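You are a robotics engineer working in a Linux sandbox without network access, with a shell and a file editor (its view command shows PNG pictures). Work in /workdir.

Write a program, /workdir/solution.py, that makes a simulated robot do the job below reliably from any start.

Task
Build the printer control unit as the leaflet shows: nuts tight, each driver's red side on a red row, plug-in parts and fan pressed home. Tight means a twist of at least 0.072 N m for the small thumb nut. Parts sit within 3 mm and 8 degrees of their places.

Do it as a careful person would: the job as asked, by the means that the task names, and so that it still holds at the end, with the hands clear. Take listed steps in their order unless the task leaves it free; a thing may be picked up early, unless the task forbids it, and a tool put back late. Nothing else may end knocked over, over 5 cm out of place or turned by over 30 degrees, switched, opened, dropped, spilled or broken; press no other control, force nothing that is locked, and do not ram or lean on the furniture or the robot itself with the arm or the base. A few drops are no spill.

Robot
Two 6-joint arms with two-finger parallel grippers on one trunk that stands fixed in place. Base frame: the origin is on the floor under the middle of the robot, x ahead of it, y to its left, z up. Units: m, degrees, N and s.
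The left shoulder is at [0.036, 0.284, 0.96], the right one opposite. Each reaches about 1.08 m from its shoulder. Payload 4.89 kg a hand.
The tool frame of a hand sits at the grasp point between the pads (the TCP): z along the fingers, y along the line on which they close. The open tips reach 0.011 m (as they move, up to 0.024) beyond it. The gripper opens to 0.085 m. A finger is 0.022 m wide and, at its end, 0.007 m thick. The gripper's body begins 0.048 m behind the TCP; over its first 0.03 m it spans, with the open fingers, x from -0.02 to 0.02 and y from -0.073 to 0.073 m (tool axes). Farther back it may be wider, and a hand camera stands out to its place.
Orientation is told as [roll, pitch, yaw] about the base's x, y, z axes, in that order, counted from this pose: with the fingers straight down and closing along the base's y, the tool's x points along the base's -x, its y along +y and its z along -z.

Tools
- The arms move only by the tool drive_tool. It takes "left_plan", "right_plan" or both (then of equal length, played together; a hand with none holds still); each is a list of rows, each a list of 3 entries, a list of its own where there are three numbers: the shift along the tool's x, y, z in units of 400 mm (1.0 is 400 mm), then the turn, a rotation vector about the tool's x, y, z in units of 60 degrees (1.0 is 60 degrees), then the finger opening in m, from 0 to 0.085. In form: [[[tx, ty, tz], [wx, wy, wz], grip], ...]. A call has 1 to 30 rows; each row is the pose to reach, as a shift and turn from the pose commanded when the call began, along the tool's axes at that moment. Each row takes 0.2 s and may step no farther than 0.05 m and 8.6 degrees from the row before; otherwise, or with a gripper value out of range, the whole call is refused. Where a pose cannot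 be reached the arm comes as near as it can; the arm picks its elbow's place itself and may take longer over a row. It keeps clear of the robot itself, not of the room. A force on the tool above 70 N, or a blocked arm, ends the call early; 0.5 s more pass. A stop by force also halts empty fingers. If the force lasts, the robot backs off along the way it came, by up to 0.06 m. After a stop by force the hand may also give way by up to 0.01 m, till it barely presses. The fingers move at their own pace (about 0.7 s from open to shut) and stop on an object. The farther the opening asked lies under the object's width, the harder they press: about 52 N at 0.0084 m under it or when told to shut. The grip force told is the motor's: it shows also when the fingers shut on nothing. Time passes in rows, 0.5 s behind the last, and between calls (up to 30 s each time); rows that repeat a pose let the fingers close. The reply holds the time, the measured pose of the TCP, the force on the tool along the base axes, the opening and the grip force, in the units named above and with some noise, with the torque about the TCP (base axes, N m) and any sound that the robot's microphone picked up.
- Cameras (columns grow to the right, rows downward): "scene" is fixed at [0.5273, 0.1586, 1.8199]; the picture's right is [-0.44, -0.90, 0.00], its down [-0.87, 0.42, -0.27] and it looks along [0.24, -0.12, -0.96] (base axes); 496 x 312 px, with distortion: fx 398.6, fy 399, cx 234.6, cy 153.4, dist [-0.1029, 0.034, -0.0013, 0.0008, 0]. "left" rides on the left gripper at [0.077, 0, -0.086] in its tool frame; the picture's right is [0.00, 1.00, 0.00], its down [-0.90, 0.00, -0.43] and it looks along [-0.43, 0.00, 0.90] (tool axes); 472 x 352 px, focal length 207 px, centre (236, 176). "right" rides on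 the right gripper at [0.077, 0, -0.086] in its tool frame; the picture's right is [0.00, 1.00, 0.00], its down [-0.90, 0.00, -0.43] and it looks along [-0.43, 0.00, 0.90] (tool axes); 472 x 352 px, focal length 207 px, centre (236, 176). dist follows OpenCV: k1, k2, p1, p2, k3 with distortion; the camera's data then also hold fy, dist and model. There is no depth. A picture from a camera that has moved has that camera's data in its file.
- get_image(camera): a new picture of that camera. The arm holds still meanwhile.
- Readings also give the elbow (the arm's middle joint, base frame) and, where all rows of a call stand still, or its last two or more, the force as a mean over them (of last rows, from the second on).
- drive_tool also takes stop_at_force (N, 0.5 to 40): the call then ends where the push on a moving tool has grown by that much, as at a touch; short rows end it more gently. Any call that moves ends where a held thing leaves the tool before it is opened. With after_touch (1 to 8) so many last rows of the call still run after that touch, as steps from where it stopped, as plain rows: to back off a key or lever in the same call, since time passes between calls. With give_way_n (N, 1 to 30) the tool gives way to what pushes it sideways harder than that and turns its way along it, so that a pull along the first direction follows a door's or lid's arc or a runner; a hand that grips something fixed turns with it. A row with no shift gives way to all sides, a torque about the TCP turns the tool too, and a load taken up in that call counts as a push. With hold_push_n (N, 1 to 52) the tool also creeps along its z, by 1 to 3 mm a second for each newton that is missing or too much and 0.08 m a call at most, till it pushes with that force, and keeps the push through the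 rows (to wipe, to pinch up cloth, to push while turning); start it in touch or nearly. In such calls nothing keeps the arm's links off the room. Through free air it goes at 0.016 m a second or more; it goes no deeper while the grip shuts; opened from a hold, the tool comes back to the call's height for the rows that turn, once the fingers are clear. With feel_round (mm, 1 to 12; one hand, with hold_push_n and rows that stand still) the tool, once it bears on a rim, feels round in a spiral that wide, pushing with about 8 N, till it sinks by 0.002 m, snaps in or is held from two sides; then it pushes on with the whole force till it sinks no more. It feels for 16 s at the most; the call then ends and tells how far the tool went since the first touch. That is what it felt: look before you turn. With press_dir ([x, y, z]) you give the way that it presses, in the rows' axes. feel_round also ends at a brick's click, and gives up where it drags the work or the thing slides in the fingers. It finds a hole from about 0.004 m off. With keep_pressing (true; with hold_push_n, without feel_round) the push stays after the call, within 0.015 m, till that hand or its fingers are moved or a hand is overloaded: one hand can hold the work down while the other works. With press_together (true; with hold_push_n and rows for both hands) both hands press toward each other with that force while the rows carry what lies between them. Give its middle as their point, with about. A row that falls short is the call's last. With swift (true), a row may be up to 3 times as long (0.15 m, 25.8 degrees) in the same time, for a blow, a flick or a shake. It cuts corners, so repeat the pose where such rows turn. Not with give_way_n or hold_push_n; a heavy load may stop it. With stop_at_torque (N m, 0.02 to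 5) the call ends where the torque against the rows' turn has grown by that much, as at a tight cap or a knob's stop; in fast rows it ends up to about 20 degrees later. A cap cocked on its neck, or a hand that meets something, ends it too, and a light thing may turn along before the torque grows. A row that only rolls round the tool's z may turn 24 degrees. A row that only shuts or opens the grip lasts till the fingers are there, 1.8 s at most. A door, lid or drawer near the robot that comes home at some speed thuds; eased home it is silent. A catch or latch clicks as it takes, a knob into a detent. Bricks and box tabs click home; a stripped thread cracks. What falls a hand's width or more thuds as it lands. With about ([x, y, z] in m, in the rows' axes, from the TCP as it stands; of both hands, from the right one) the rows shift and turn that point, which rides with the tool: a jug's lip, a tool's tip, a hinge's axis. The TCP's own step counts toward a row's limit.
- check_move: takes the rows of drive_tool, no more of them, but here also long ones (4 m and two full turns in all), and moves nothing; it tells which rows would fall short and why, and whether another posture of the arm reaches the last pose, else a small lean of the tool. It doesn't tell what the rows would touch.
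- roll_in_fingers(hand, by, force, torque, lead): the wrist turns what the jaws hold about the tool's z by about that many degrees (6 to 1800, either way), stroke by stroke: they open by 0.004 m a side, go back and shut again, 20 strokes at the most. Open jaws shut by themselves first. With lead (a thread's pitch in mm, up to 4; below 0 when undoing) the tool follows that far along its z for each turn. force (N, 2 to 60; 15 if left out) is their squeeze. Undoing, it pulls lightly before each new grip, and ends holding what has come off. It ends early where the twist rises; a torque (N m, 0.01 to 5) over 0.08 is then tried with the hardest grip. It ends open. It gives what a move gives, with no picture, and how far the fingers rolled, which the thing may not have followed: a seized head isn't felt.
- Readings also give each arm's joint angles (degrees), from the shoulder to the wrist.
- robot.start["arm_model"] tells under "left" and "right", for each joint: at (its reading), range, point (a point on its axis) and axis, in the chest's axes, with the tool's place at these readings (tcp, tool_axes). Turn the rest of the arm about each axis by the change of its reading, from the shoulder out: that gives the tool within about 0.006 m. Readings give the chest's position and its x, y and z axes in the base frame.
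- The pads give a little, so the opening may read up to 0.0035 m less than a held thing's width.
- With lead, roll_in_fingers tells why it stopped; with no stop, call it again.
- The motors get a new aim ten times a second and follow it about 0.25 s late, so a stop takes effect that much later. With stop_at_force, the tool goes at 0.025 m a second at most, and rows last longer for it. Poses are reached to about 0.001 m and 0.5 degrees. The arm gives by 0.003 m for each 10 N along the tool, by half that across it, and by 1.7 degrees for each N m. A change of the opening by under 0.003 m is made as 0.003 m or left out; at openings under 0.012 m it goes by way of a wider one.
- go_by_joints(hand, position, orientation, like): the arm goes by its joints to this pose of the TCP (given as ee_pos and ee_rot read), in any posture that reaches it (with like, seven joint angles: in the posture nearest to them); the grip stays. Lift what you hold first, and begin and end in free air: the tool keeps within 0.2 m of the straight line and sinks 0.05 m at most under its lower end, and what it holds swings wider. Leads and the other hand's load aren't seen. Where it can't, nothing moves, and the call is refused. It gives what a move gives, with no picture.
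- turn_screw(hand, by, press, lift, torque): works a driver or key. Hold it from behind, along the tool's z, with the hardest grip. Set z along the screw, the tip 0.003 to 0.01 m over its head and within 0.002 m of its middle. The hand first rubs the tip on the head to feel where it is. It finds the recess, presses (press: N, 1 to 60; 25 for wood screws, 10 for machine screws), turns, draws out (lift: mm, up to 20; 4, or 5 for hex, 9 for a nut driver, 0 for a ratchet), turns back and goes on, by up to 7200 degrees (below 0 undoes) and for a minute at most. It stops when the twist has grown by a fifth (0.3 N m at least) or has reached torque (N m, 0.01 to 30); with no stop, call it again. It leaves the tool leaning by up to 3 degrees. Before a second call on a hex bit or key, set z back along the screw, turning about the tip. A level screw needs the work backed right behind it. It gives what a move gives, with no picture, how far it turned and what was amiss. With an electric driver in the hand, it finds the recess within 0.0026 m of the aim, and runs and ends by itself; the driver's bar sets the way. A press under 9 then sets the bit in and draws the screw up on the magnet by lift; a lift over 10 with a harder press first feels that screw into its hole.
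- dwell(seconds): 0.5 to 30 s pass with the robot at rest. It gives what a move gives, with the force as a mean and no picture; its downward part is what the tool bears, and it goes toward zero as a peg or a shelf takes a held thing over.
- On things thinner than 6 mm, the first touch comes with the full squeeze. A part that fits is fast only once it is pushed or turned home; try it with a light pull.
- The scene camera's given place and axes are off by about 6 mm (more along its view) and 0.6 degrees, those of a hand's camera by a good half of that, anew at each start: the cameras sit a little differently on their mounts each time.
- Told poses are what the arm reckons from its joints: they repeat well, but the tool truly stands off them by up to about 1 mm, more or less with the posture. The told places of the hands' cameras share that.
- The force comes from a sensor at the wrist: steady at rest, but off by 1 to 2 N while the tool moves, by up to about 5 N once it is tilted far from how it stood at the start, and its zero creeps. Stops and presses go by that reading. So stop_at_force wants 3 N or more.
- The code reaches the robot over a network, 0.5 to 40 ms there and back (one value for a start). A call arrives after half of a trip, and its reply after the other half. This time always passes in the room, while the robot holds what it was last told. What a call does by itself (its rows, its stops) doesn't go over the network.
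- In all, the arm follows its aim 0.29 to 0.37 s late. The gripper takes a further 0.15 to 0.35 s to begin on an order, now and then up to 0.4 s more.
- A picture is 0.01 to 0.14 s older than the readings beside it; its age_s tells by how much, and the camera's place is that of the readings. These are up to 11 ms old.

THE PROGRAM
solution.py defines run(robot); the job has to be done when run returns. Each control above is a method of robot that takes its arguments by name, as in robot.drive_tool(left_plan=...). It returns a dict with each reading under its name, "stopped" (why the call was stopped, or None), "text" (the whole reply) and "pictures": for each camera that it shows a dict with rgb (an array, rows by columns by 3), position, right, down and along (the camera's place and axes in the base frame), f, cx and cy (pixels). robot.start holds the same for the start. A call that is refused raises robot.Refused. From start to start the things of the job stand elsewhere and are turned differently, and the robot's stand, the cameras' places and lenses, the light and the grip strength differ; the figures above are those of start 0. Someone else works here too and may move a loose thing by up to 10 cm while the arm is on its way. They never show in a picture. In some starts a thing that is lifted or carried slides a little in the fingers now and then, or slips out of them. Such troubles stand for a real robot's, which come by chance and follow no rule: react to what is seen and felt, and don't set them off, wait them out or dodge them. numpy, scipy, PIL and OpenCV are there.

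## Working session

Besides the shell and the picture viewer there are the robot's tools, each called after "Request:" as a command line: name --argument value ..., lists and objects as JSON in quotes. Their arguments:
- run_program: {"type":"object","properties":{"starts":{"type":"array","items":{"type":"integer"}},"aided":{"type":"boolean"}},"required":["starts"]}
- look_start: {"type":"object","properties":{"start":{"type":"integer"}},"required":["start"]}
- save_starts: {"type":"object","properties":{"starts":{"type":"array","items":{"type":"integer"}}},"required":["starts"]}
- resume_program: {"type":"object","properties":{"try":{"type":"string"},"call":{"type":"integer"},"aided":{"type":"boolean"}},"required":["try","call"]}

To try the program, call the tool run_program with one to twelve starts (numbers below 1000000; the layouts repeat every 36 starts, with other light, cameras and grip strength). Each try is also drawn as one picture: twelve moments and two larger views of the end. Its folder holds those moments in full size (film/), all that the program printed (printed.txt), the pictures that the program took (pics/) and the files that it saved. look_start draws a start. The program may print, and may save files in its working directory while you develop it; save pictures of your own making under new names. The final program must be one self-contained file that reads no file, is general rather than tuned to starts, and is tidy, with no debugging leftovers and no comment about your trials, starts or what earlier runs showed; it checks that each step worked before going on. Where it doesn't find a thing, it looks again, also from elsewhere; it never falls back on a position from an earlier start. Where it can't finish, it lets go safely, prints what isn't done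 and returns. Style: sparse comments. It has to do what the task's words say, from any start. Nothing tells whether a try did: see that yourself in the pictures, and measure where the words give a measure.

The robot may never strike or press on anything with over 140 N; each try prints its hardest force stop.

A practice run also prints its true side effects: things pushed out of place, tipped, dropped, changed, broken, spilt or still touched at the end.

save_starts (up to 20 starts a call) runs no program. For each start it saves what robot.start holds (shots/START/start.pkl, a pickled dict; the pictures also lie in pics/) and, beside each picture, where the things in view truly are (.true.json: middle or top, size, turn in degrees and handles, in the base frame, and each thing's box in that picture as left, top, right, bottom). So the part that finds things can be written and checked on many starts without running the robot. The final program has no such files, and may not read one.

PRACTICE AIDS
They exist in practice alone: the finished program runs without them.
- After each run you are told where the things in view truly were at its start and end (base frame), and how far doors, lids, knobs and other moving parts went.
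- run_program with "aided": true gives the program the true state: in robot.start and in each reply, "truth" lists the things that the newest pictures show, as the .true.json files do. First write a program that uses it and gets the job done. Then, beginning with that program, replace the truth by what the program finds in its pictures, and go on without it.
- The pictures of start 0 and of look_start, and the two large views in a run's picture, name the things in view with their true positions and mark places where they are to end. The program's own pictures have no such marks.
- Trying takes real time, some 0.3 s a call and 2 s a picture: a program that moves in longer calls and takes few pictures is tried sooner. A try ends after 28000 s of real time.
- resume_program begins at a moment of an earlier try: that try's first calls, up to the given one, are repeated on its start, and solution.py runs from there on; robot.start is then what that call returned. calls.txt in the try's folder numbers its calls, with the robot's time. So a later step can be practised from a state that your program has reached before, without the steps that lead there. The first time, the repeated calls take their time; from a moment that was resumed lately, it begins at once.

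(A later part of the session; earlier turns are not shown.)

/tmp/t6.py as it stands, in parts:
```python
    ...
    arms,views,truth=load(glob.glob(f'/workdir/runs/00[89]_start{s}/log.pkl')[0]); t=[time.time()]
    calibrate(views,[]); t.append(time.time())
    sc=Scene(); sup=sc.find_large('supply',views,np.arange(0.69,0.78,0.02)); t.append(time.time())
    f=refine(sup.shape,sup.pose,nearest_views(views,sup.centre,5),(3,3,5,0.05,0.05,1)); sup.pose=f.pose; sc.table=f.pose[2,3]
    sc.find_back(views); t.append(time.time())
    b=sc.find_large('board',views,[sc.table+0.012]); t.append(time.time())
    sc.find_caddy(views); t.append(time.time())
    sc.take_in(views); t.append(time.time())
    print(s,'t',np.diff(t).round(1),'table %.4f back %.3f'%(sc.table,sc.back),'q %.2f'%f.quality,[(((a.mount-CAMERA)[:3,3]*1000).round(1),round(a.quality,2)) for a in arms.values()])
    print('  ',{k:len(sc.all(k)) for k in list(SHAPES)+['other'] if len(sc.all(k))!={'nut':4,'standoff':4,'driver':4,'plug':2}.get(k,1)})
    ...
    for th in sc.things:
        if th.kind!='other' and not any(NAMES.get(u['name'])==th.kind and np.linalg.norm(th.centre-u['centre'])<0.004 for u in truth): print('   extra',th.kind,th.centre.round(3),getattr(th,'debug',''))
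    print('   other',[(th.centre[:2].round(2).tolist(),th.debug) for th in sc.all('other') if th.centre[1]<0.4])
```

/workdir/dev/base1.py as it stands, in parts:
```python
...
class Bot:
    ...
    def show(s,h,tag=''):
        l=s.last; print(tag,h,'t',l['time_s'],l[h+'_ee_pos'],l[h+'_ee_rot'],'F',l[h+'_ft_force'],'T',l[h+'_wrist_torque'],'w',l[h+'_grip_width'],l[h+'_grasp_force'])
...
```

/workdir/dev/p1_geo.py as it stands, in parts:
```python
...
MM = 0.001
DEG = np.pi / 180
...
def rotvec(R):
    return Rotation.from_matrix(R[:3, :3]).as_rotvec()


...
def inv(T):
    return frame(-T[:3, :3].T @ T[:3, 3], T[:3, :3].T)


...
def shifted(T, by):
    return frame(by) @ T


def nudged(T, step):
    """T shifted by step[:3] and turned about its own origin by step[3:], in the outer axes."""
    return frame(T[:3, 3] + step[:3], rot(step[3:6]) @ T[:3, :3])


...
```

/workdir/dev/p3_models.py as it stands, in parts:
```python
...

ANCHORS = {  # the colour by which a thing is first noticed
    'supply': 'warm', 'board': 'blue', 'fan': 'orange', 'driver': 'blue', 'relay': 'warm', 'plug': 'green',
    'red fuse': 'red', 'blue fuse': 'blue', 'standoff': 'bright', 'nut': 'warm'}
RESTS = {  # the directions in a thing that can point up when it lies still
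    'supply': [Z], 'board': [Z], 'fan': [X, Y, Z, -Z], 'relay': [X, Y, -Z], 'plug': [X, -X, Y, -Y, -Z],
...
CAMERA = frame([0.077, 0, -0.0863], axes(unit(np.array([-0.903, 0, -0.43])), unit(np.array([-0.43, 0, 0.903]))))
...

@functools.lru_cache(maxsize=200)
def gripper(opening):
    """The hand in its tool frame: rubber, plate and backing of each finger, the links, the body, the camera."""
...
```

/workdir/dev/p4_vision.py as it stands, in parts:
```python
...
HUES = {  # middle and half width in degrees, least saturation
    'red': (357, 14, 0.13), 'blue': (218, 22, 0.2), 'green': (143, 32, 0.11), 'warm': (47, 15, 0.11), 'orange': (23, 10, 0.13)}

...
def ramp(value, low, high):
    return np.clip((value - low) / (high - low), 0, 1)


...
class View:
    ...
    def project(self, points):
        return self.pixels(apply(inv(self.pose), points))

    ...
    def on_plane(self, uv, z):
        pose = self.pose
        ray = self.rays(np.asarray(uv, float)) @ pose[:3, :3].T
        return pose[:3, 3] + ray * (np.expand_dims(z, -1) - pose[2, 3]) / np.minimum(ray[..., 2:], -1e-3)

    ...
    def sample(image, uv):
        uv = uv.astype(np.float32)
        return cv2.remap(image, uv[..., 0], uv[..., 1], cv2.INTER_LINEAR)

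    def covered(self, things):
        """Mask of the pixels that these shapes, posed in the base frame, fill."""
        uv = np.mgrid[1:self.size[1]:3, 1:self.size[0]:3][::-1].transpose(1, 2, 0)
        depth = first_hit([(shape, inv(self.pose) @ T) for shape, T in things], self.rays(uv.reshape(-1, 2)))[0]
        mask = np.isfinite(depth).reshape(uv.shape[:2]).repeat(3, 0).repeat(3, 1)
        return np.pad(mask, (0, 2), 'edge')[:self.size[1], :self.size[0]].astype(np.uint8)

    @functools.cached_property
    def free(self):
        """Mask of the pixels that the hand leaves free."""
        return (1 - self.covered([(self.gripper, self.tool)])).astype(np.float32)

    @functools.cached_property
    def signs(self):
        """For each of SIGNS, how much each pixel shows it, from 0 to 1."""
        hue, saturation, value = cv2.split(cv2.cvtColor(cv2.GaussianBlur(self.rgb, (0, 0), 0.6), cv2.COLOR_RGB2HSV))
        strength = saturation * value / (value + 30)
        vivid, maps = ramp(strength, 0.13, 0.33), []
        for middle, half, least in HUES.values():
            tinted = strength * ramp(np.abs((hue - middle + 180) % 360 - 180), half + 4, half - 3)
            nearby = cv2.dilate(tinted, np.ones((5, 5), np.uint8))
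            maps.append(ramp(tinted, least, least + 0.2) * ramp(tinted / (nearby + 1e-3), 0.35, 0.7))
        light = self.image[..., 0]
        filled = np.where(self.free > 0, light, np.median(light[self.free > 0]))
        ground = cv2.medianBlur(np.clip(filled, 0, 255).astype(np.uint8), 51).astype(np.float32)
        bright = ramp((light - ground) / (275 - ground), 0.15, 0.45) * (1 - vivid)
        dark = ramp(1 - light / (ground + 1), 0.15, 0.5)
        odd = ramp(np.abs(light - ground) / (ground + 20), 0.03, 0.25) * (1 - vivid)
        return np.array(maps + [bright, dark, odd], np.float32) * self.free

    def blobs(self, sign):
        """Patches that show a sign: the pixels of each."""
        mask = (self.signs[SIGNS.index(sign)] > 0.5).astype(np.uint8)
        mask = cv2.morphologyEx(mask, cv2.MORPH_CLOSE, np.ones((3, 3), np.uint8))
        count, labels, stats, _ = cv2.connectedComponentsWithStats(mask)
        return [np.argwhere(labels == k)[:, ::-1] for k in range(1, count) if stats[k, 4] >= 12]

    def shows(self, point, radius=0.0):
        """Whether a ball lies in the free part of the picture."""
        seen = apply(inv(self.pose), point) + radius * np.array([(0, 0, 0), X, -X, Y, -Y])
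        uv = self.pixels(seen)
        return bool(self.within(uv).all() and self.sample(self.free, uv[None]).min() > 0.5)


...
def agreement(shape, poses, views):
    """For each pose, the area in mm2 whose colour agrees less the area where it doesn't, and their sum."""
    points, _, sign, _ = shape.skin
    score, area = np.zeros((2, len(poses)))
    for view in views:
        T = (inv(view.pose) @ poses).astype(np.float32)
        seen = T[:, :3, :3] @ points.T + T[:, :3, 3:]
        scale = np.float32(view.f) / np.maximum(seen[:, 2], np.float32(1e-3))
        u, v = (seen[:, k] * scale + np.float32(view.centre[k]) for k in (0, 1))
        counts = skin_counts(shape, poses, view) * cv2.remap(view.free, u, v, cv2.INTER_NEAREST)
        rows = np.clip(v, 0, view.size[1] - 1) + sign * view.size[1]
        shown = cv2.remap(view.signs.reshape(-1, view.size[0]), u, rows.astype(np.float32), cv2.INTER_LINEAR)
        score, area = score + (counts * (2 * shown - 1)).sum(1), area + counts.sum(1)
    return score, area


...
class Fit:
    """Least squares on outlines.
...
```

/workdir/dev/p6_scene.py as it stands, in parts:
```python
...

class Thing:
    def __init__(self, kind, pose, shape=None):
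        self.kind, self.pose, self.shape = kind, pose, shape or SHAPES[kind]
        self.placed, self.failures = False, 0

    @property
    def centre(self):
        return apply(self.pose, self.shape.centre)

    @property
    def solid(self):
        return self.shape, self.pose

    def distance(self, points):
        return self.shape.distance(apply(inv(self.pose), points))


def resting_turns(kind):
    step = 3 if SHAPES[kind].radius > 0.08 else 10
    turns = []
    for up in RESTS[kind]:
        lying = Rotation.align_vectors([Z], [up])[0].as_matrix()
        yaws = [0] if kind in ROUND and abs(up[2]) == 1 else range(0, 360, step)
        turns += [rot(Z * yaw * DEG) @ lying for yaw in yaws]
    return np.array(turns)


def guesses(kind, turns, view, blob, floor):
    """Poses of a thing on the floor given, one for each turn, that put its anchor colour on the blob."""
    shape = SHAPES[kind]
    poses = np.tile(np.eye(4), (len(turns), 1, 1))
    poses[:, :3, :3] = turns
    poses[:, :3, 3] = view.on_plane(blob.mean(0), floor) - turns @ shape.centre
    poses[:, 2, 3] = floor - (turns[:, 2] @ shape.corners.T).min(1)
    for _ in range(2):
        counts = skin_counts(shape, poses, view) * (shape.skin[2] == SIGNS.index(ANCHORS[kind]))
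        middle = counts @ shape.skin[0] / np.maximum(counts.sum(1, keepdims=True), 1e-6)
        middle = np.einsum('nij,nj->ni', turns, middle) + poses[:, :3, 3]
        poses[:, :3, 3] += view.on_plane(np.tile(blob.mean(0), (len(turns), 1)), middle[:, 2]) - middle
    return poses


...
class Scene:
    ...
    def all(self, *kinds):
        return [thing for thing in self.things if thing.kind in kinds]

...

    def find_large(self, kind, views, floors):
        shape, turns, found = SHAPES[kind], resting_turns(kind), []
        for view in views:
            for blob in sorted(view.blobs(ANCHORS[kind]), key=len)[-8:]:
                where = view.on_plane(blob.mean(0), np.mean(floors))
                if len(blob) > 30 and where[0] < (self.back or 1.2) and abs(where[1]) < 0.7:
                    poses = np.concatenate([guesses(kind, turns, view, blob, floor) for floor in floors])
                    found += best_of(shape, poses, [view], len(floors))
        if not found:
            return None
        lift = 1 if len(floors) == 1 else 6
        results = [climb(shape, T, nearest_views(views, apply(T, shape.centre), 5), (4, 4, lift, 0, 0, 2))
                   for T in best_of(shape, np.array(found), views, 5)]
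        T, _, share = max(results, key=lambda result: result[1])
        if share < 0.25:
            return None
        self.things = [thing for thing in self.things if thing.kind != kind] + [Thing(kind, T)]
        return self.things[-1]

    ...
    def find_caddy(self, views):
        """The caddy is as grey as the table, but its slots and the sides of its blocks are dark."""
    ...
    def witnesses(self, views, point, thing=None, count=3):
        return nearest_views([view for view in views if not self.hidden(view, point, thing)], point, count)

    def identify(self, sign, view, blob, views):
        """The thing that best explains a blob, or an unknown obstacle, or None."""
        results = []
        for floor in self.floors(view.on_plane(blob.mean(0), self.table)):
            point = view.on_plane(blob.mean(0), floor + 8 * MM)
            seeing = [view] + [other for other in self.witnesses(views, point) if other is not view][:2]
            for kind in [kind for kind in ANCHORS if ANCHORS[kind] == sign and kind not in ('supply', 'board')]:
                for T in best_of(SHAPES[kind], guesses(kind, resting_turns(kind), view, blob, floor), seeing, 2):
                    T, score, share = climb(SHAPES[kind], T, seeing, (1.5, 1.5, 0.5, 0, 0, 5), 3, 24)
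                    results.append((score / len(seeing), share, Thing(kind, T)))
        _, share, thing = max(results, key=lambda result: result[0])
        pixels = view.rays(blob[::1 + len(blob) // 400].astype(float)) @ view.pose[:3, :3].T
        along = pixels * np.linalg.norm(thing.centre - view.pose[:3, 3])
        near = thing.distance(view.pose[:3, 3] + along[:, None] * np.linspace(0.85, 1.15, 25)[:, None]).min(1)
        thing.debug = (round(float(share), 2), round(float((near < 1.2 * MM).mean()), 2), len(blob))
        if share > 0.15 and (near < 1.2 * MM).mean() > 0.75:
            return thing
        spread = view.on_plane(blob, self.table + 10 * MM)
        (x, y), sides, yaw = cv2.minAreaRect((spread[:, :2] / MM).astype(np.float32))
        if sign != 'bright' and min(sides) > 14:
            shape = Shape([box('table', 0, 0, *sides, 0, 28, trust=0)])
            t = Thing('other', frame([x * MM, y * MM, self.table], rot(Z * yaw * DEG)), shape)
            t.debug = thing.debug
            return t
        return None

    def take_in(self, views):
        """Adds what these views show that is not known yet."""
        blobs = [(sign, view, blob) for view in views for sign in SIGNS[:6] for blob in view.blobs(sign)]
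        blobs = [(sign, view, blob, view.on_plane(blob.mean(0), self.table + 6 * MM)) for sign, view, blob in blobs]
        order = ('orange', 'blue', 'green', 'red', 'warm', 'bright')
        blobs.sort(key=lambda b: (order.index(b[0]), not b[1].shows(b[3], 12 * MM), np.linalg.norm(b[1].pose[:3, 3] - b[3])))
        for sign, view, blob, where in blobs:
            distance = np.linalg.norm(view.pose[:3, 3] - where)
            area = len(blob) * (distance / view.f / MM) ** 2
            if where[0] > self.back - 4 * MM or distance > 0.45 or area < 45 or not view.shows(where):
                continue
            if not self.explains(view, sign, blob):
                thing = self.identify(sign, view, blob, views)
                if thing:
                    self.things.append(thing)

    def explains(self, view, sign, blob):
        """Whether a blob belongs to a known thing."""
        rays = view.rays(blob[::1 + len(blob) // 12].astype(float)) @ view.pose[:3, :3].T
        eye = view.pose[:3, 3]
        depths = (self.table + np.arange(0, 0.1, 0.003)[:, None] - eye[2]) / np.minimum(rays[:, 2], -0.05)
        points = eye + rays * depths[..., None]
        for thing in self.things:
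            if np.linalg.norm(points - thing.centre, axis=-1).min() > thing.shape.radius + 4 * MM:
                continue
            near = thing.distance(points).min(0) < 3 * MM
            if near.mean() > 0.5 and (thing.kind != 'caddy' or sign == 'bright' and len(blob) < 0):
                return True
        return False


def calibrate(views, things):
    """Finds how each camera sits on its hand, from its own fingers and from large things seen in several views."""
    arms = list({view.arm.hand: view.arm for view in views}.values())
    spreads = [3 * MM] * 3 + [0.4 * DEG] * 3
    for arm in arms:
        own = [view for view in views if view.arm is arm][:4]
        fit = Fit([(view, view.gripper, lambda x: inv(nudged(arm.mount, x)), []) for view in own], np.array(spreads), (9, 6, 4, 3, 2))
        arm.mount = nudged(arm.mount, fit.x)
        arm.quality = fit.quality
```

View /workdir/v/a.png

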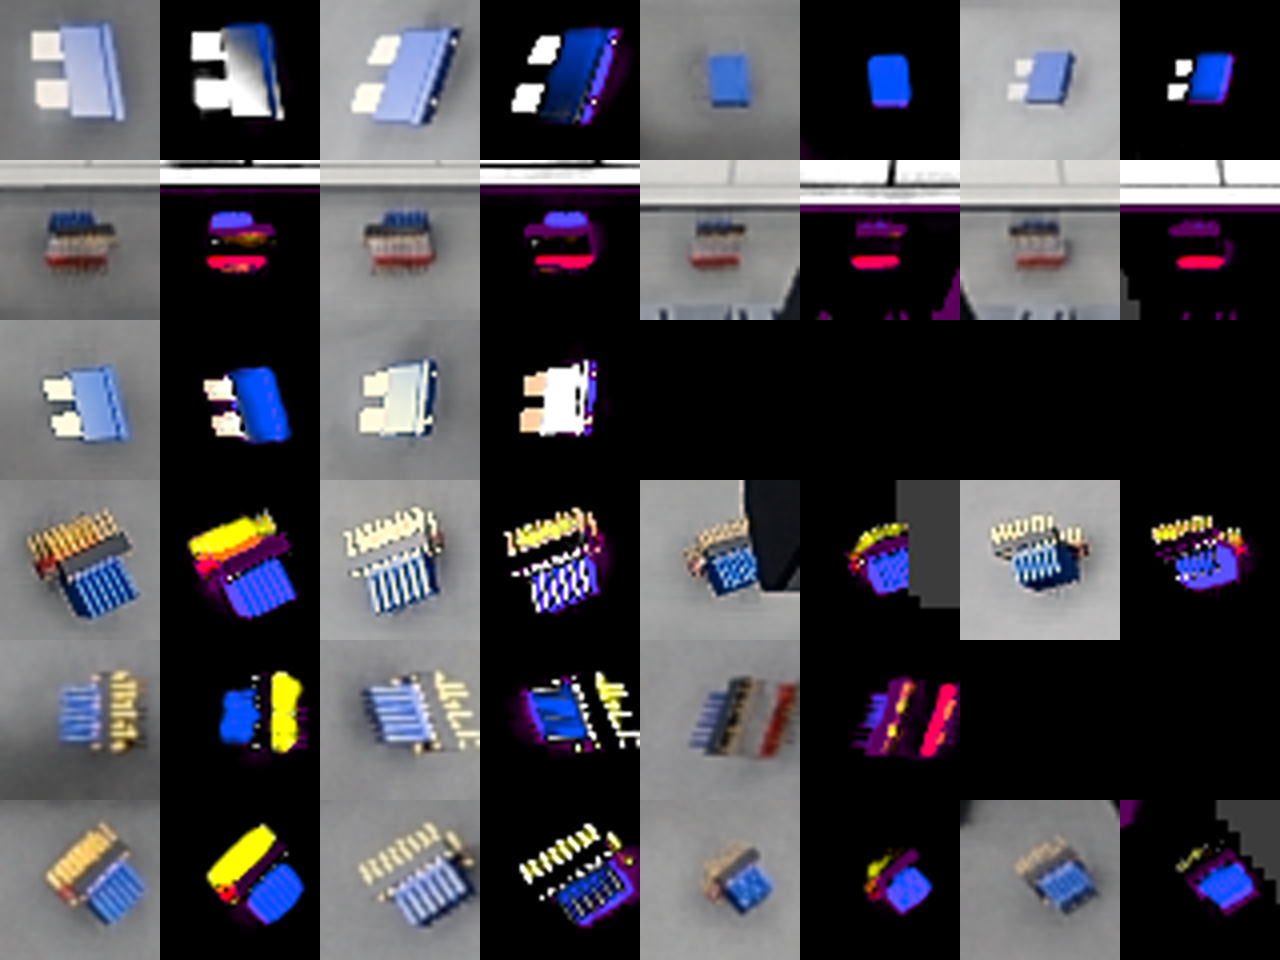

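```bash
cd /workdir && python3 - <<'E'
s=open('/workdir/dev/p4_vision.py').read()
s=s.replace("strength = saturation * value / (value + 30)","strength = saturation * value / (value / 4 + 90)")
s=s.replace("'red': (357, 14, 0.13), 'blue': (218, 22, 0.2), 'green': (143, 32, 0.11), 'warm': (47, 15, 0.11), 'orange': (23, 10, 0.13)}","'red': (357, 14, 0.13), 'blue': (220, 24, 0.19), 'green': (143, 32, 0.11), 'warm': (47, 15, 0.13), 'orange': (23, 10, 0.15)}")
s=s.replace('''    def blobs(self, sign):''','''    @functools.cached_property
    def evidence(self):
        """The signs, one above the other, with glare counted as half of any colour."""
        glare = self.signs[SIGNS.index('bright')] * np.array([0.5] * 5 + [0, 0.4, 0], np.float32)[:, None, None]
        return np.minimum(self.signs + glare, 1).reshape(-1, self.size[0])

    def blobs(self, sign):''')
s=s.replace("cv2.remap(view.signs.reshape(-1, view.size[0]), u,","cv2.remap(view.evidence, u,")
s=s.replace("vivid, maps = ramp(strength, 0.13, 0.33), []","vivid, maps = ramp(strength, 0.2, 0.4), []")
open('/workdir/dev/p4_vision.py','w').write(s)
s=open('/workdir/dev/p3_models.py').read()
old=s[s.index("ANCHORS = {"):s.index("RESTS = {")]
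s=s.replace(old,'''SUSPECTS = {  # the loose things that a patch of colour may belong to
    'orange': ('fan',), 'blue': ('driver', 'blue fuse'), 'green': ('plug',), 'red': ('red fuse', 'driver'),
    'warm': ('relay', 'nut', 'driver'), 'bright': ('standoff',)}
''')
open('/workdir/dev/p3_models.py','w').write(s)
s=open('/workdir/dev/p6_scene.py').read()
s=s.replace("def guesses(kind, turns, view, blob, floor):","def guesses(kind, turns, view, sign, blob, floor):").replace("that put its anchor colour on the blob","that put its patch of that sign on the blob")
s=s.replace("SIGNS.index(ANCHORS[kind]))","SIGNS.index(sign))")
s=s.replace("def find_large(self, kind, views, floors):","def find_large(self, kind, sign, views, floors):").replace("view.blobs(ANCHORS[kind])","view.blobs(sign)").replace("guesses(kind, turns, view, blob, floor) for","guesses(kind, turns, view, sign, blob, floor) for")
s=s.replace("for kind in [kind for kind in ANCHORS if ANCHORS[kind] == sign and kind not in ('supply', 'board')]:","for kind in SUSPECTS[sign]:").replace("resting_turns(kind), view, blob, floor)","resting_turns(kind), view, sign, blob, floor)")
s=s.replace("def resting_turns","@functools.lru_cache\ndef resting_turns")
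s=s.replace("""        order = ('orange', 'blue', 'green', 'red', 'warm', 'bright')
        blobs.sort(key=lambda b: (order.index(b[0]), not b[1].shows(b[3], 12 * MM), np.linalg.norm(b[1].pose[:3, 3] - b[3])))
""","""        blobs.sort(key=lambda b: (list(SUSPECTS).index(b[0]), not b[1].shows(b[3], 12 * MM), -len(b[2])))
""").replace("for sign in SIGNS[:6] for blob","for sign in SUSPECTS for blob")
s=s.replace("area < 45 or not view.shows(where):","area < 30 or not view.shows(where):")
s=s.replace("            if not self.explains(view, sign, blob):","            if not self.explains(view, sign, blob) and self.on_table(view, sign, blob, views):")
s=s.replace('''    def explains(self''','''    def on_table(self, view, sign, blob, views):
        """Whether other views show the blob's colour at the same place, unlike things on the floor."""
        points = view.on_plane(np.tile(blob[len(blob) // 2], (12, 1)), self.table + np.linspace(0, 0.06, 12))
        others = [other for other in self.witnesses(views, points[1], count=4) if other is not view]
        votes = [other.sample(cv2.dilate(other.signs[SIGNS.index(sign)], np.ones((7, 7), np.uint8)), other.project(points)[None])[0]
                 for other in others]
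        return not others or np.mean(votes, 0).max() > 0.3

    def explains(self''')
s=s[:s.index("def calibrate")]+'''def find_mount(view):
    """How a camera sits on its hand, from where it sees the fingers."""
    def fit(start, reaches):
        result = Fit([(view, view.gripper, lambda x: inv(nudged(start, x)), [])], MOUNT_SPREADS, reaches)
        return result.support, nudged(start, result.x)

    starts = [shifted(CAMERA, CAMERA[:3, :3] @ offset * MM) for offset in itertools.product((-6, -3, 0, 3, 6), (-4, 0, 4), (-4, 0, 4))]
    return fit(max((fit(start, (4, 3)) for start in starts), key=lambda result: result[0])[1], (3, 2))[1]


def calibrate(views, things):
    """Refines the cameras' mounts together with the poses of large, level things that several views show."""
    arms = list(dict.fromkeys(view.arm for view in views))

    def mount(arm, x):
        return nudged(arm.mount, x[6 * arms.index(arm):])

    def pose(thing, x):
        k = 6 * len(arms) + 4 * things.index(thing)
        return nudged(thing.pose, np.concatenate([x[k:k + 3], Z * x[k + 3]]))

    terms = [(view, view.gripper, lambda x, arm=arm: inv(mount(arm, x)), [])
             for arm in arms for view in [view for view in views if view.arm is arm][:3]]
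    terms += [(view, thing.shape, lambda x, v=view, t=thing: inv(v.tool @ mount(v.arm, x)) @ pose(t, x),
               [other.solid for other in things if other is not thing])
              for thing in things for view in views if np.linalg.norm(view.pose[:3, 3] - thing.centre) < 0.36]
    x = Fit(terms, np.concatenate([MOUNT_SPREADS] * len(arms) + [[3 * MM] * 3 + [DEG]] * len(things)), (4, 3, 2, 2)).x
    for thing in things:
        thing.pose = pose(thing, x)
    for arm in arms:
        arm.mount = mount(arm, x)


'''
s=s.replace("class Thing:","MOUNT_SPREADS = np.repeat((3 * MM, 0.35 * DEG), 3)\n\n\nclass Thing:")
open('/workdir/dev/p6_scene.py','w').write(s)
s=open('/tmp/t6.py').read()
s=s.replace("calibrate(views,[]); t.append(time.time())","""
    for a in arms.values(): a.mount=find_mount([v for v in views if v.arm is a][1])
    t.append(time.time()); m0={h:a.mount for h,a in arms.items()}""".strip())
s=s.replace("find_large('supply',","find_large('supply','warm',").replace("find_large('board',","find_large('board','blue',")
s=s.replace("    sc.find_caddy(views);","    calibrate(views,[sup,b]); sc.table=sup.pose[2,3]; t.append(time.time())\n    sc.find_caddy(views);")
s=s.replace("(((a.mount-CAMERA)[:3,3]*1000).round(1),round(a.quality,2))","(((a.mount-CAMERA)[:3,3]*1000).round(1).tolist(),(rotvec(a.mount@inv(CAMERA))/DEG).round(2).tolist())").replace("'q %.2f'%f.quality,","'board z %.4f'%b.pose[2,3],")
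s=s.replace("if th.kind!='other' and not any","if th.kind!='other' and (th.kind not in('fan','plug','relay','caddy') and len(sc.all(th.kind))>{'nut':4,'standoff':4,'driver':4}.get(th.kind,1) or len(sc.all(th.kind))>{'plug':2}.get(th.kind,1)) and th.centre[1]<0.55 and not any")
s=s.replace("print('   other',[(th.centre[:2].round(2).tolist(),th.debug) for th in sc.all('other') if th.centre[1]<0.4])","print('   other',[(th.centre[:2].round(2).tolist(),th.debug) for th in sc.all('other') if th.centre[1]<0.4][:5])")
open('/tmp/t6.py','w').write(s)
E
python3 /tmp/t6.py 0 1 2 3 4 5 > /tmp/o1 & python3 /tmp/t6.py 6 7 8 9 10 11 >/tmp/o2; wait; cat /tmp/o1 /tmp/o2
```

```text
0 t [0.2 0.9 0.2 0.3 0.4 1.  1.8] table 0.7301 back 0.976 board z 0.7427 [([1.9, -1.4, -1.2], [-0.07, -0.09, 0.13]), ([1.6, 2.4, 2.9], [0.18, 0.13, -0.3])]
   {'relay': 3, 'other': 5}
   other [([0.73, -0.76], (0.88, 0.23, 1448)), ([0.78, -0.76], (0.7, 0.03, 5746))]
1 t [0.2 0.8 0.2 0.3 0.2 0.9 1.5] table 0.7300 back 0.974 board z 0.7430 [([-5.0, -4.7, 0.9], [0.09, -0.42, -0.23]), ([-3.2, -0.1, 3.7], [-0.07, 0.35, -0.03])]
   {'driver': 3, 'relay': 3, 'blue fuse': 2, 'standoff': 5, 'other': 6}
   miss driver [0.728, 0.182, 0.737] 65.0
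   extra blue fuse [0.73  0.174 0.738] (0.29, 1.0, 157)
   other [([0.73, -0.76], (0.88, 0.26, 1280)), ([0.79, -0.76], (0.63, 0.02, 5639)), ([0.92, -0.45], (-0.14, 0.09, 1142))]
2 t [0.2 0.8 0.2 0.2 0.4 1.  3.2] table 0.7305 back 0.978 board z 0.7425 [([-1.7, -0.5, 1.8], [-0.15, 0.07, -0.31]), ([1.0, -2.4, -3.9], [0.28, 0.07, -0.01])]
   {'relay': 3, 'blue fuse': 0, 'standoff': 0, 'other': 9}
   miss standoff [0.947, 0.13, 0.736] 999
   miss standoff [0.689, 0.316, 0.736] 999
   miss standoff [0.762, 0.126, 0.736] 999
   miss standoff [0.672, 0.252, 0.736] 999
   miss blue fuse [0.668, 0.195, 0.732] 999
   other [([0.73, -0.77], (0.88, 0.19, 1664)), ([0.89, 0.31], (-0.64, 0.65, 89)), ([0.89, 0.22], (-0.59, 0.67, 69)), ([0.84, 0.32], (-0.73, 0.59, 51)), ([0.79, -0.77], (0.66, 0.02, 6097))]
3 t [0.3 1.  0.2 0.2 0.2 1.  1.5] table 0.7299 back 0.978 board z 0.7424 [([-2.0, -0.5, 1.5], [-0.3, 0.25, 0.28]), ([1.8, 2.0, -4.3], [-0.1, 0.06, 0.11])]
   {'relay': 3, 'blue fuse': 2, 'other': 5}
   extra blue fuse [0.92  0.353 0.737] (0.42, 0.99, 138)
   extra relay [0.707 0.171 0.738] (0.8, 1.0, 338)
   other [([0.73, -0.76], (0.88, 0.19, 1459)), ([0.79, -0.77], (0.64, 0.02, 5832))]
4 t [0.3 0.8 0.2 0.2 0.2 1.  2.5] table 0.7301 back 0.984 board z 0.7424 [([-3.0, -1.0, 6.1], [-0.08, 0.25, -0.02]), ([1.1, 4.2, -0.9], [-0.18, 0.17, -0.42])]
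   {'relay': 4, 'blue fuse': 2, 'standoff': 5, 'other': 6}
   extra blue fuse [ 0.744 -0.795  0.732] (0.92, 0.82, 134)
   extra relay [0.725 0.508 0.737] (0.66, 0.97, 391)
   other [([0.78, -0.77], (0.95, 0.15, 3261))]
5 t [0.2 0.8 0.2 0.2 0.1 0.9 1.3] table 0.7292 back 1.080 board z 0.7429 [([1.8, 3.3, -0.5], [-0.23, 0.21, 0.13]), ([-0.4, -1.1, 2.3], [-0.41, 0.43, -0.0])]
   {'relay': 3, 'blue fuse': 4, 'other': 6}
   extra blue fuse [0.813 0.081 0.737] (0.35, 1.0, 224)
   extra blue fuse [0.956 0.431 0.738] (0.3, 0.99, 102)
   extra blue fuse [1.028 0.315 0.737] (0.32, 1.0, 62)
   extra relay [0.808 0.403 0.738] (0.76, 1.0, 503)
   other [([0.77, -0.76], (0.91, 0.1, 2502)), ([0.83, -0.77], (0.5, 0.0, 7250))]
6 t [0.2 0.9 0.2 0.3 0.3 1.  1.8] table 0.7300 back 1.030 board z 0.7432 [([0.4, -0.8, -4.2], [0.1, 0.06, 0.04]), ([-5.4, 0.5, 4.2], [0.18, 0.12, 0.1])]
   {'relay': 4, 'standoff': 5, 'other': 6}
   extra relay [0.989 0.144 0.737] (0.74, 0.97, 237)
   other [([0.75, -0.77], (0.89, 0.27, 1045)), ([0.8, -0.77], (0.76, 0.07, 4970)), ([0.91, -0.75], (0.23, 0.18, 3243))]
7 t [0.2 0.7 0.2 0.2 0.2 1.  1.5] table 0.7296 back 0.978 board z 0.7426 [([1.5, -0.2, -3.7], [0.27, -0.26, -0.57]), ([2.1, 0.4, 0.4], [0.14, 0.25, -0.01])]
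   {'driver': 3, 'relay': 3, 'blue fuse': 2, 'other': 5}
   miss driver [0.934, 0.435, 0.737] 128.0
   extra blue fuse [0.932 0.429 0.738] (0.22, 1.0, 99)
   other [([0.73, -0.76], (0.88, 0.14, 2278)), ([0.79, -0.76], (0.67, 0.01, 7138))]
8 t [0.2 0.7 0.2 0.2 0.2 1.  2. ] table 0.7298 back 0.978 board z 0.7422 [([-0.0, 0.1, -2.4], [-0.02, 0.46, 0.39]), ([1.0, -0.7, -0.4], [0.15, 0.05, 0.16])]
   {'driver': 3, 'relay': 4, 'other': 6}
   miss driver [0.822, 0.059, 0.742] 4.0
   miss driver [0.72, 0.006, 0.737] 94.0
   miss fan [0.753, -0.161, 0.752] 8.0
   extra driver [0.823 0.06  0.738] (0.2, 0.98, 225)
   extra relay [0.723 0.515 0.737] (0.77, 0.97, 373)
   other [([0.78, -0.77], (0.96, 0.13, 3615))]
9 t [0.2 0.9 0.2 0.2 0.3 1.  1.4] table 0.7291 back 0.978 board z 0.7426 [([0.8, 7.1, -0.9], [0.37, 0.12, 0.23]), ([0.8, -1.0, 6.0], [-0.05, -0.0, -0.23])]
   {'relay': 3, 'other': 5}
   miss red fuse [0.863, 0.285, 0.737] 7.0
   other [([0.73, -0.75], (0.88, 0.16, 2148)), ([0.79, -0.75], (0.6, 0.01, 6916))]
10 t [0.2 0.8 0.2 0.2 0.2 1.  1.4] table 0.7300 back 0.980 board z 0.7417 [([-1.0, 3.3, 2.6], [0.21, 0.37, -0.49]), ([-3.6, -3.7, 3.8], [0.09, 0.24, -0.03])]
   {'relay': 3, 'other': 6}
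   other [([0.74, -0.75], (0.92, 0.09, 3037)), ([0.81, -0.76], (0.52, 0.0, 8488)), ([0.8, -0.41], (-0.26, 0.67, 287))]
11 t [0.2 0.8 0.2 0.2 0.2 1.  1.3] table 0.7295 back 1.032 board z 0.7427 [([-3.3, 4.0, 1.7], [0.04, 0.46, 0.13]), ([-3.5, 0.5, 2.3], [-0.07, 0.26, 0.12])]
   {'relay': 3, 'other': 5}
   other [([0.75, -0.76], (0.88, 0.18, 1752)), ([0.81, -0.77], (0.65, 0.01, 6046))]
```

```bash
cd /workdir && ls -la . dev tools && cat dev/p1_geo.py dev/p2_shape.py
```

```text
.:
total 56
drwxr-xr-x  9 agent agent  4096 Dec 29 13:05 .
drwxr-xr-x 22 root  root   4096 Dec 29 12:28 ..
drwxr-xr-x  2 agent agent  4096 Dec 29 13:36 dev
drwxr-xr-x  2 agent agent  4096 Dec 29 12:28 pics
drwxr-xr-x 19 agent agent  4096 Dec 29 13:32 runs
drwxr-xr-x 38 agent agent  4096 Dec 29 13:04 shots
-rw-r--r--  1 agent agent 16907 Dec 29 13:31 solution.py
drwxr-xr-x  3 agent agent  4096 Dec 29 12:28 start0
drwxr-xr-x  2 agent agent  4096 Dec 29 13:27 tools
drwxr-xr-x  2 agent agent  4096 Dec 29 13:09 v

dev:
total 104
drwxr-xr-x 2 agent agent  4096 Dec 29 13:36 .
drwxr-xr-x 9 agent agent  4096 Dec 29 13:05 ..
-rw-r--r-- 1 agent agent  1905 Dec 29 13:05 base0.py
-rw-r--r-- 1 agent agent  4355 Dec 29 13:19 base1.py
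-rw-r--r-- 1 agent agent   472 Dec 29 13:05 e1.py
-rw-r--r-- 1 agent agent  1584 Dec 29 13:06 e2.py
-rw-r--r-- 1 agent agent  1880 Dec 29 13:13 e3.py
-rw-r--r-- 1 agent agent  2455 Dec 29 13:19 e4.py
-rw-r--r-- 1 agent agent  4222 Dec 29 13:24 fitparts.py
-rw-r--r-- 1 agent agent  1682 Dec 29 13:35 p1_geo.py
-rw-r--r-- 1 agent agent  7773 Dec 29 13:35 p2_shape.py
-rw-r--r-- 1 agent agent  6368 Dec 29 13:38 p3_models.py
-rw-r--r-- 1 agent agent 13030 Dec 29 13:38 p4_vision.py
-rw-r--r-- 1 agent agent  4864 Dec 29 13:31 p5_arm.py
-rw-r--r-- 1 agent agent 13465 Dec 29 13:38 p6_scene.py

tools:
total 28
drwxr-xr-x 2 agent agent 4096 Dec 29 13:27 .
drwxr-xr-x 9 agent agent 4096 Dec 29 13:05 ..
-rw-r--r-- 1 agent agent 3657 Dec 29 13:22 dims.py
-rw-r--r-- 1 agent agent 2203 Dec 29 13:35 lib.py
-rw-r--r-- 1 agent agent  336 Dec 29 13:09 sheet.py
-rw-r--r-- 1 agent agent  278 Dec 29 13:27 truth.py
-rw-r--r-- 1 agent agent 1570 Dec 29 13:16 zoom.py
"""Builds the printer control unit: standoffs, mainboard, nuts, drivers, fuses, relay, plugs, fan."""
import functools
import itertools

import cv2
import numpy as np
from scipy.spatial.transform import Rotation

MM = 0.001
DEG = np.pi / 180
X, Y, Z = np.eye(3)
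HANDS = ('left', 'right')
OTHER = {'left': 'right', 'right': 'left'}


# ---------------------------------------------------------------- geometry

def unit(v):
    return v / np.maximum(np.linalg.norm(v, axis=-1, keepdims=True), 1e-12)


def rot(vector):
    return cv2.Rodrigues(np.array(vector, float))[0]


def rotvec(R):
    return Rotation.from_matrix(R[:3, :3]).as_rotvec()


def frame(p=(0, 0, 0), R=None):
    T = np.eye(4)
    T[:3, 3] = p
    if R is not None:
        T[:3, :3] = R[:3, :3]
    return T


def spin(axis, degrees):
    return frame(R=rot(axis * degrees * DEG))


def inv(T):
    return frame(-T[:3, :3].T @ T[:3, 3], T[:3, :3].T)


def apply(T, points):
    return np.asarray(points) @ T[:3, :3].T + T[:3, 3]


def shifted(T, by):
    return frame(by) @ T


def nudged(T, step):
    """T shifted by step[:3] and turned about its own origin by step[3:], in the outer axes."""
    return frame(T[:3, 3] + step[:3], rot(step[3:6]) @ T[:3, :3])


def axes(y, z):
    return np.stack([np.cross(y, z), y, z], 1)


def gap(A, B):
    """Distance in mm and angle in degrees between two poses."""
    return np.linalg.norm(A[:3, 3] - B[:3, 3]) / MM, np.linalg.norm(rotvec(inv(A) @ B)) / DEG


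def heading(T):
    return np.arctan2(T[1, 0], T[0, 0]) / DEG


DOWN = np.diag([-1.0, 1.0, -1.0])


def downward(p, yaw=0.0, pitch=0.0):
    return frame(p, rot(Z * yaw * DEG) @ rot(Y * pitch * DEG) @ DOWN)


# ---------------------------------------------------------------- shapes

SIGNS = ('red', 'blue', 'green', 'warm', 'orange', 'bright', 'dark', 'odd')
COLOURS = {  # typical look, the sign in a picture that speaks for it, and how strongly
    'table': ((125, 125, 125), 'odd', 0), 'case': ((124, 124, 124), 'odd', 0), 'deck': ((85, 85, 85), 'odd', 0),
    'red': ((200, 50, 55), 'red', 1), 'blue': ((40, 95, 200), 'blue', 1), 'green': ((60, 190, 100), 'green', 1),
    'yellow': ((215, 185, 45), 'warm', 1), 'brass': ((170, 125, 35), 'warm', 1), 'pins': ((170, 125, 35), 'warm', 0.4),
    'gold': ((220, 205, 130), 'warm', 1), 'orange': ((215, 110, 45), 'orange', 1), 'pcb': ((30, 90, 70), 'green', 0.2),
    'white': ((225, 225, 225), 'bright', 1), 'pale': ((200, 200, 200), 'odd', 0), 'steel': ((125, 125, 125), 'odd', 0.4),
    'black': ((40, 40, 40), 'dark', 0.4), 'hole': ((15, 15, 15), 'dark', 0.6)}
TINT = {name: i for i, name in enumerate(COLOURS)}
SIGN_OF = np.array([SIGNS.index(sign) for _, sign, _ in COLOURS.values()])
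SAY_OF = np.array([say for _, _, say in COLOURS.values()], np.float32)


def box(colour, x, y, sx, sy, z0, z1, bevel=0.0, trust=1.0, sides=4):
    return TINT[colour], (x - sx / 2, y - sy / 2, z0), (x + sx / 2, y + sy / 2, z1), bevel, trust, sides


def rod(colour, x, y, d, z0, z1, trust=1.0):
    return box(colour, x, y, d, d, z0, z1, trust=trust, sides=28)


def sphere(count):
    z, turn = np.linspace(-1, 1, 2 * count + 1)[1::2], np.arange(count) * np.pi * (3 - 5 ** 0.5)
    return np.stack([np.sqrt(1 - z * z) * np.cos(turn), np.sqrt(1 - z * z) * np.sin(turn), z], 1)


DIRECTIONS = sphere(240)


class Shape:
    """Boxes and upright cylinders, given in mm. trust tells how well a solid's outline shows."""

    def __init__(self, solids):
        self.solids = list(solids)
        self.tint, lo, hi, bevel, self.trust, sides = (np.array(c) for c in zip(*self.solids))
        self.round, self.bevel = sides > 4, bevel * MM
        self.mid, self.half = (lo + hi) / 2 * MM, (hi - lo) / 2 * MM
        self.centre = (lo.min(0) + hi.max(0)) / 2 * MM
        edges = []
        for i, n in enumerate(sides):
            half, a = self.half[i] - self.bevel[i], np.arange(n) * 2 * np.pi / n
            normal = np.stack([np.cos(a), np.sin(a), 0 * a], 1)
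            after = np.roll(normal, -1, 0)
            ring = self.mid[i] + (normal + after) / (1 + np.cos(2 * np.pi / n)) * half
            before, up, ups = np.roll(ring, 1, 0), Z * half[2], np.tile(Z, (n, 1))
            for group in ((ring - up, ring + up, normal, after), (before + up, ring + up, normal, ups),
                          (before - up, ring - up, normal, -ups)):
                edges.append(np.hstack(group + (np.full((n, 1), i),)))
        edges = np.vstack(edges)
        self.corners, self.edges = edges[:, :3], edges[self.trust[edges[:, 12].astype(int)] > 0]
        self.radius = np.linalg.norm(self.corners - self.centre, axis=1).max() + bevel.max() * MM

    def cast(self, eye, rays):
        """Distance along each ray to the first solid, and that solid's number."""
        rays = np.where(np.abs(rays) < 1e-9, 1e-9, rays).astype(np.float32)
        near, far = np.float32(0), np.float32(np.inf)
        for k in range(3):
            centre = np.outer(1 / rays[:, k], (self.mid[:, k] - eye[k]).astype(np.float32))
            span = np.outer(1 / np.abs(rays[:, k]), self.half[:, k].astype(np.float32))
            near, far = np.maximum(near, centre - span), np.minimum(far, centre + span)
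        if self.round.any():
            r = self.round
            to, flat = self.mid[r, :2] - eye[:2], rays[:, :2].astype(float)
            size = (flat ** 2).sum(1, keepdims=True)
            centre = flat @ to.T / size
            span = centre ** 2 - ((to ** 2).sum(1) - self.half[r, 0] ** 2) / size
            span = np.sign(span) * np.sqrt(np.abs(span))
            near[:, r], far[:, r] = np.maximum(near[:, r], centre - span), np.minimum(far[:, r], centre + span)
        near[near > far] = np.inf
        return near.min(1), near.argmin(1)

    def distance(self, points):
        """Signed distance of each point from the shape."""
        q = np.abs(points[..., None, :] - self.mid) - self.half
        if self.round.any():
            r = self.round
            q[..., r, 0] = np.linalg.norm(q[..., r, :2] + self.half[r, :2], axis=-1) - self.half[r, 0]
            q[..., r, 1] = -1
        return (np.linalg.norm(np.maximum(q, 0), axis=-1) + np.minimum(q.max(-1), 0)).min(-1)

    def outline(self, eye, spacing):
        """Points on the solids' outlines as seen from eye: place, outward direction, solid, weight."""
        a, b, n1, n2 = (self.edges[:, k:k + 3] for k in (0, 3, 6, 9))
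        solid, sight = self.edges[:, 12].astype(int), eye - a
        pick = np.flatnonzero(((sight * n1).sum(1) > self.bevel[solid]) != ((sight * n2).sum(1) > self.bevel[solid]))
        length = np.linalg.norm(unit(a - eye) - unit(b - eye), axis=1)[pick] / spacing
        count = np.maximum(np.round(length), 1).astype(int)
        edge = np.repeat(pick, count)
        part = (np.arange(count.sum()) - np.repeat(count.cumsum() - count, count) + 0.5) / np.repeat(count, count)
        points = a[edge] + (b - a)[edge] * part[:, None]
        out = unit(np.cross((b - a)[edge], points - eye))
        out *= np.sign((out * (n1 + n2)[edge]).sum(1, keepdims=True))
        solid = solid[edge]
        weight = np.repeat(length / count, count) * self.trust[solid]
        return points + out * self.bevel[solid, None], out, solid, weight

    def patches(self, spacing):
        """The open surface in small patches: middles, normals, areas in mm2 and solids."""
        groups = []
        for i, (mid, half) in enumerate(zip(self.mid, self.half)):
            ticks = [(np.arange(n) + 0.5) * 2 / n - 1 for n in np.ceil(2 * half / spacing).astype(int)]
            for k, side in itertools.product((2,) if self.round[i] else range(3), (-1, 1)):
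                grid = np.array(list(itertools.product(*ticks[:k], [side], *ticks[k + 1:])))
                area = 4 * half.prod() / half[k] / len(grid)
                grid = grid[(np.linalg.norm(grid[:, :2], axis=1) < 1) | ~self.round[i]]
                groups.append((mid + grid * half, np.eye(3)[k] * side, area, i))
            if self.round[i]:
                count = 3 * len(ticks[0])
                grid = np.array([(np.cos(a), np.sin(a), z) for a in np.arange(count) * 2 * np.pi / count for z in ticks[2]])
                groups.append((mid + grid * half, grid * (1, 1, 0), 4 * np.pi * half[0] * half[2] / len(grid), i))
        table = np.vstack([np.hstack([p, np.broadcast_to(n, p.shape), np.tile((area / MM ** 2, i), (len(p), 1))])
                           for p, n, area, i in groups])
        table = table[(self.distance(table[:, :3] + table[:, 3:6] * 1e-5) > 0) & (table[:, 6] > 0.5)]
        return table[:, :3], table[:, 3:6], table[:, 6], table[:, 7].astype(int)

    def skin(self):
        """The patches of telling colours: middles, normals, signs, and what each counts from each direction."""
        points, normals, area, solid = self.patches(np.clip(self.radius / 9, 1.6 * MM, 4.5 * MM))
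        say = SAY_OF[self.tint[solid]] * area
        points, normals, sign, say = (a[say > 0] for a in (points, normals, SIGN_OF[self.tint[solid]], say))
        counts = []
        for direction in DIRECTIONS:
            eye = self.centre + direction * 0.8
            visible = self.cast(eye, unit(points - eye))[0] > np.linalg.norm(points - eye, axis=1) - 0.1 * MM
            counts.append(say * visible * np.maximum(normals @ direction, 0))
        return points.astype(np.float32), normals.astype(np.float32), sign, np.array(counts, np.float32)
```

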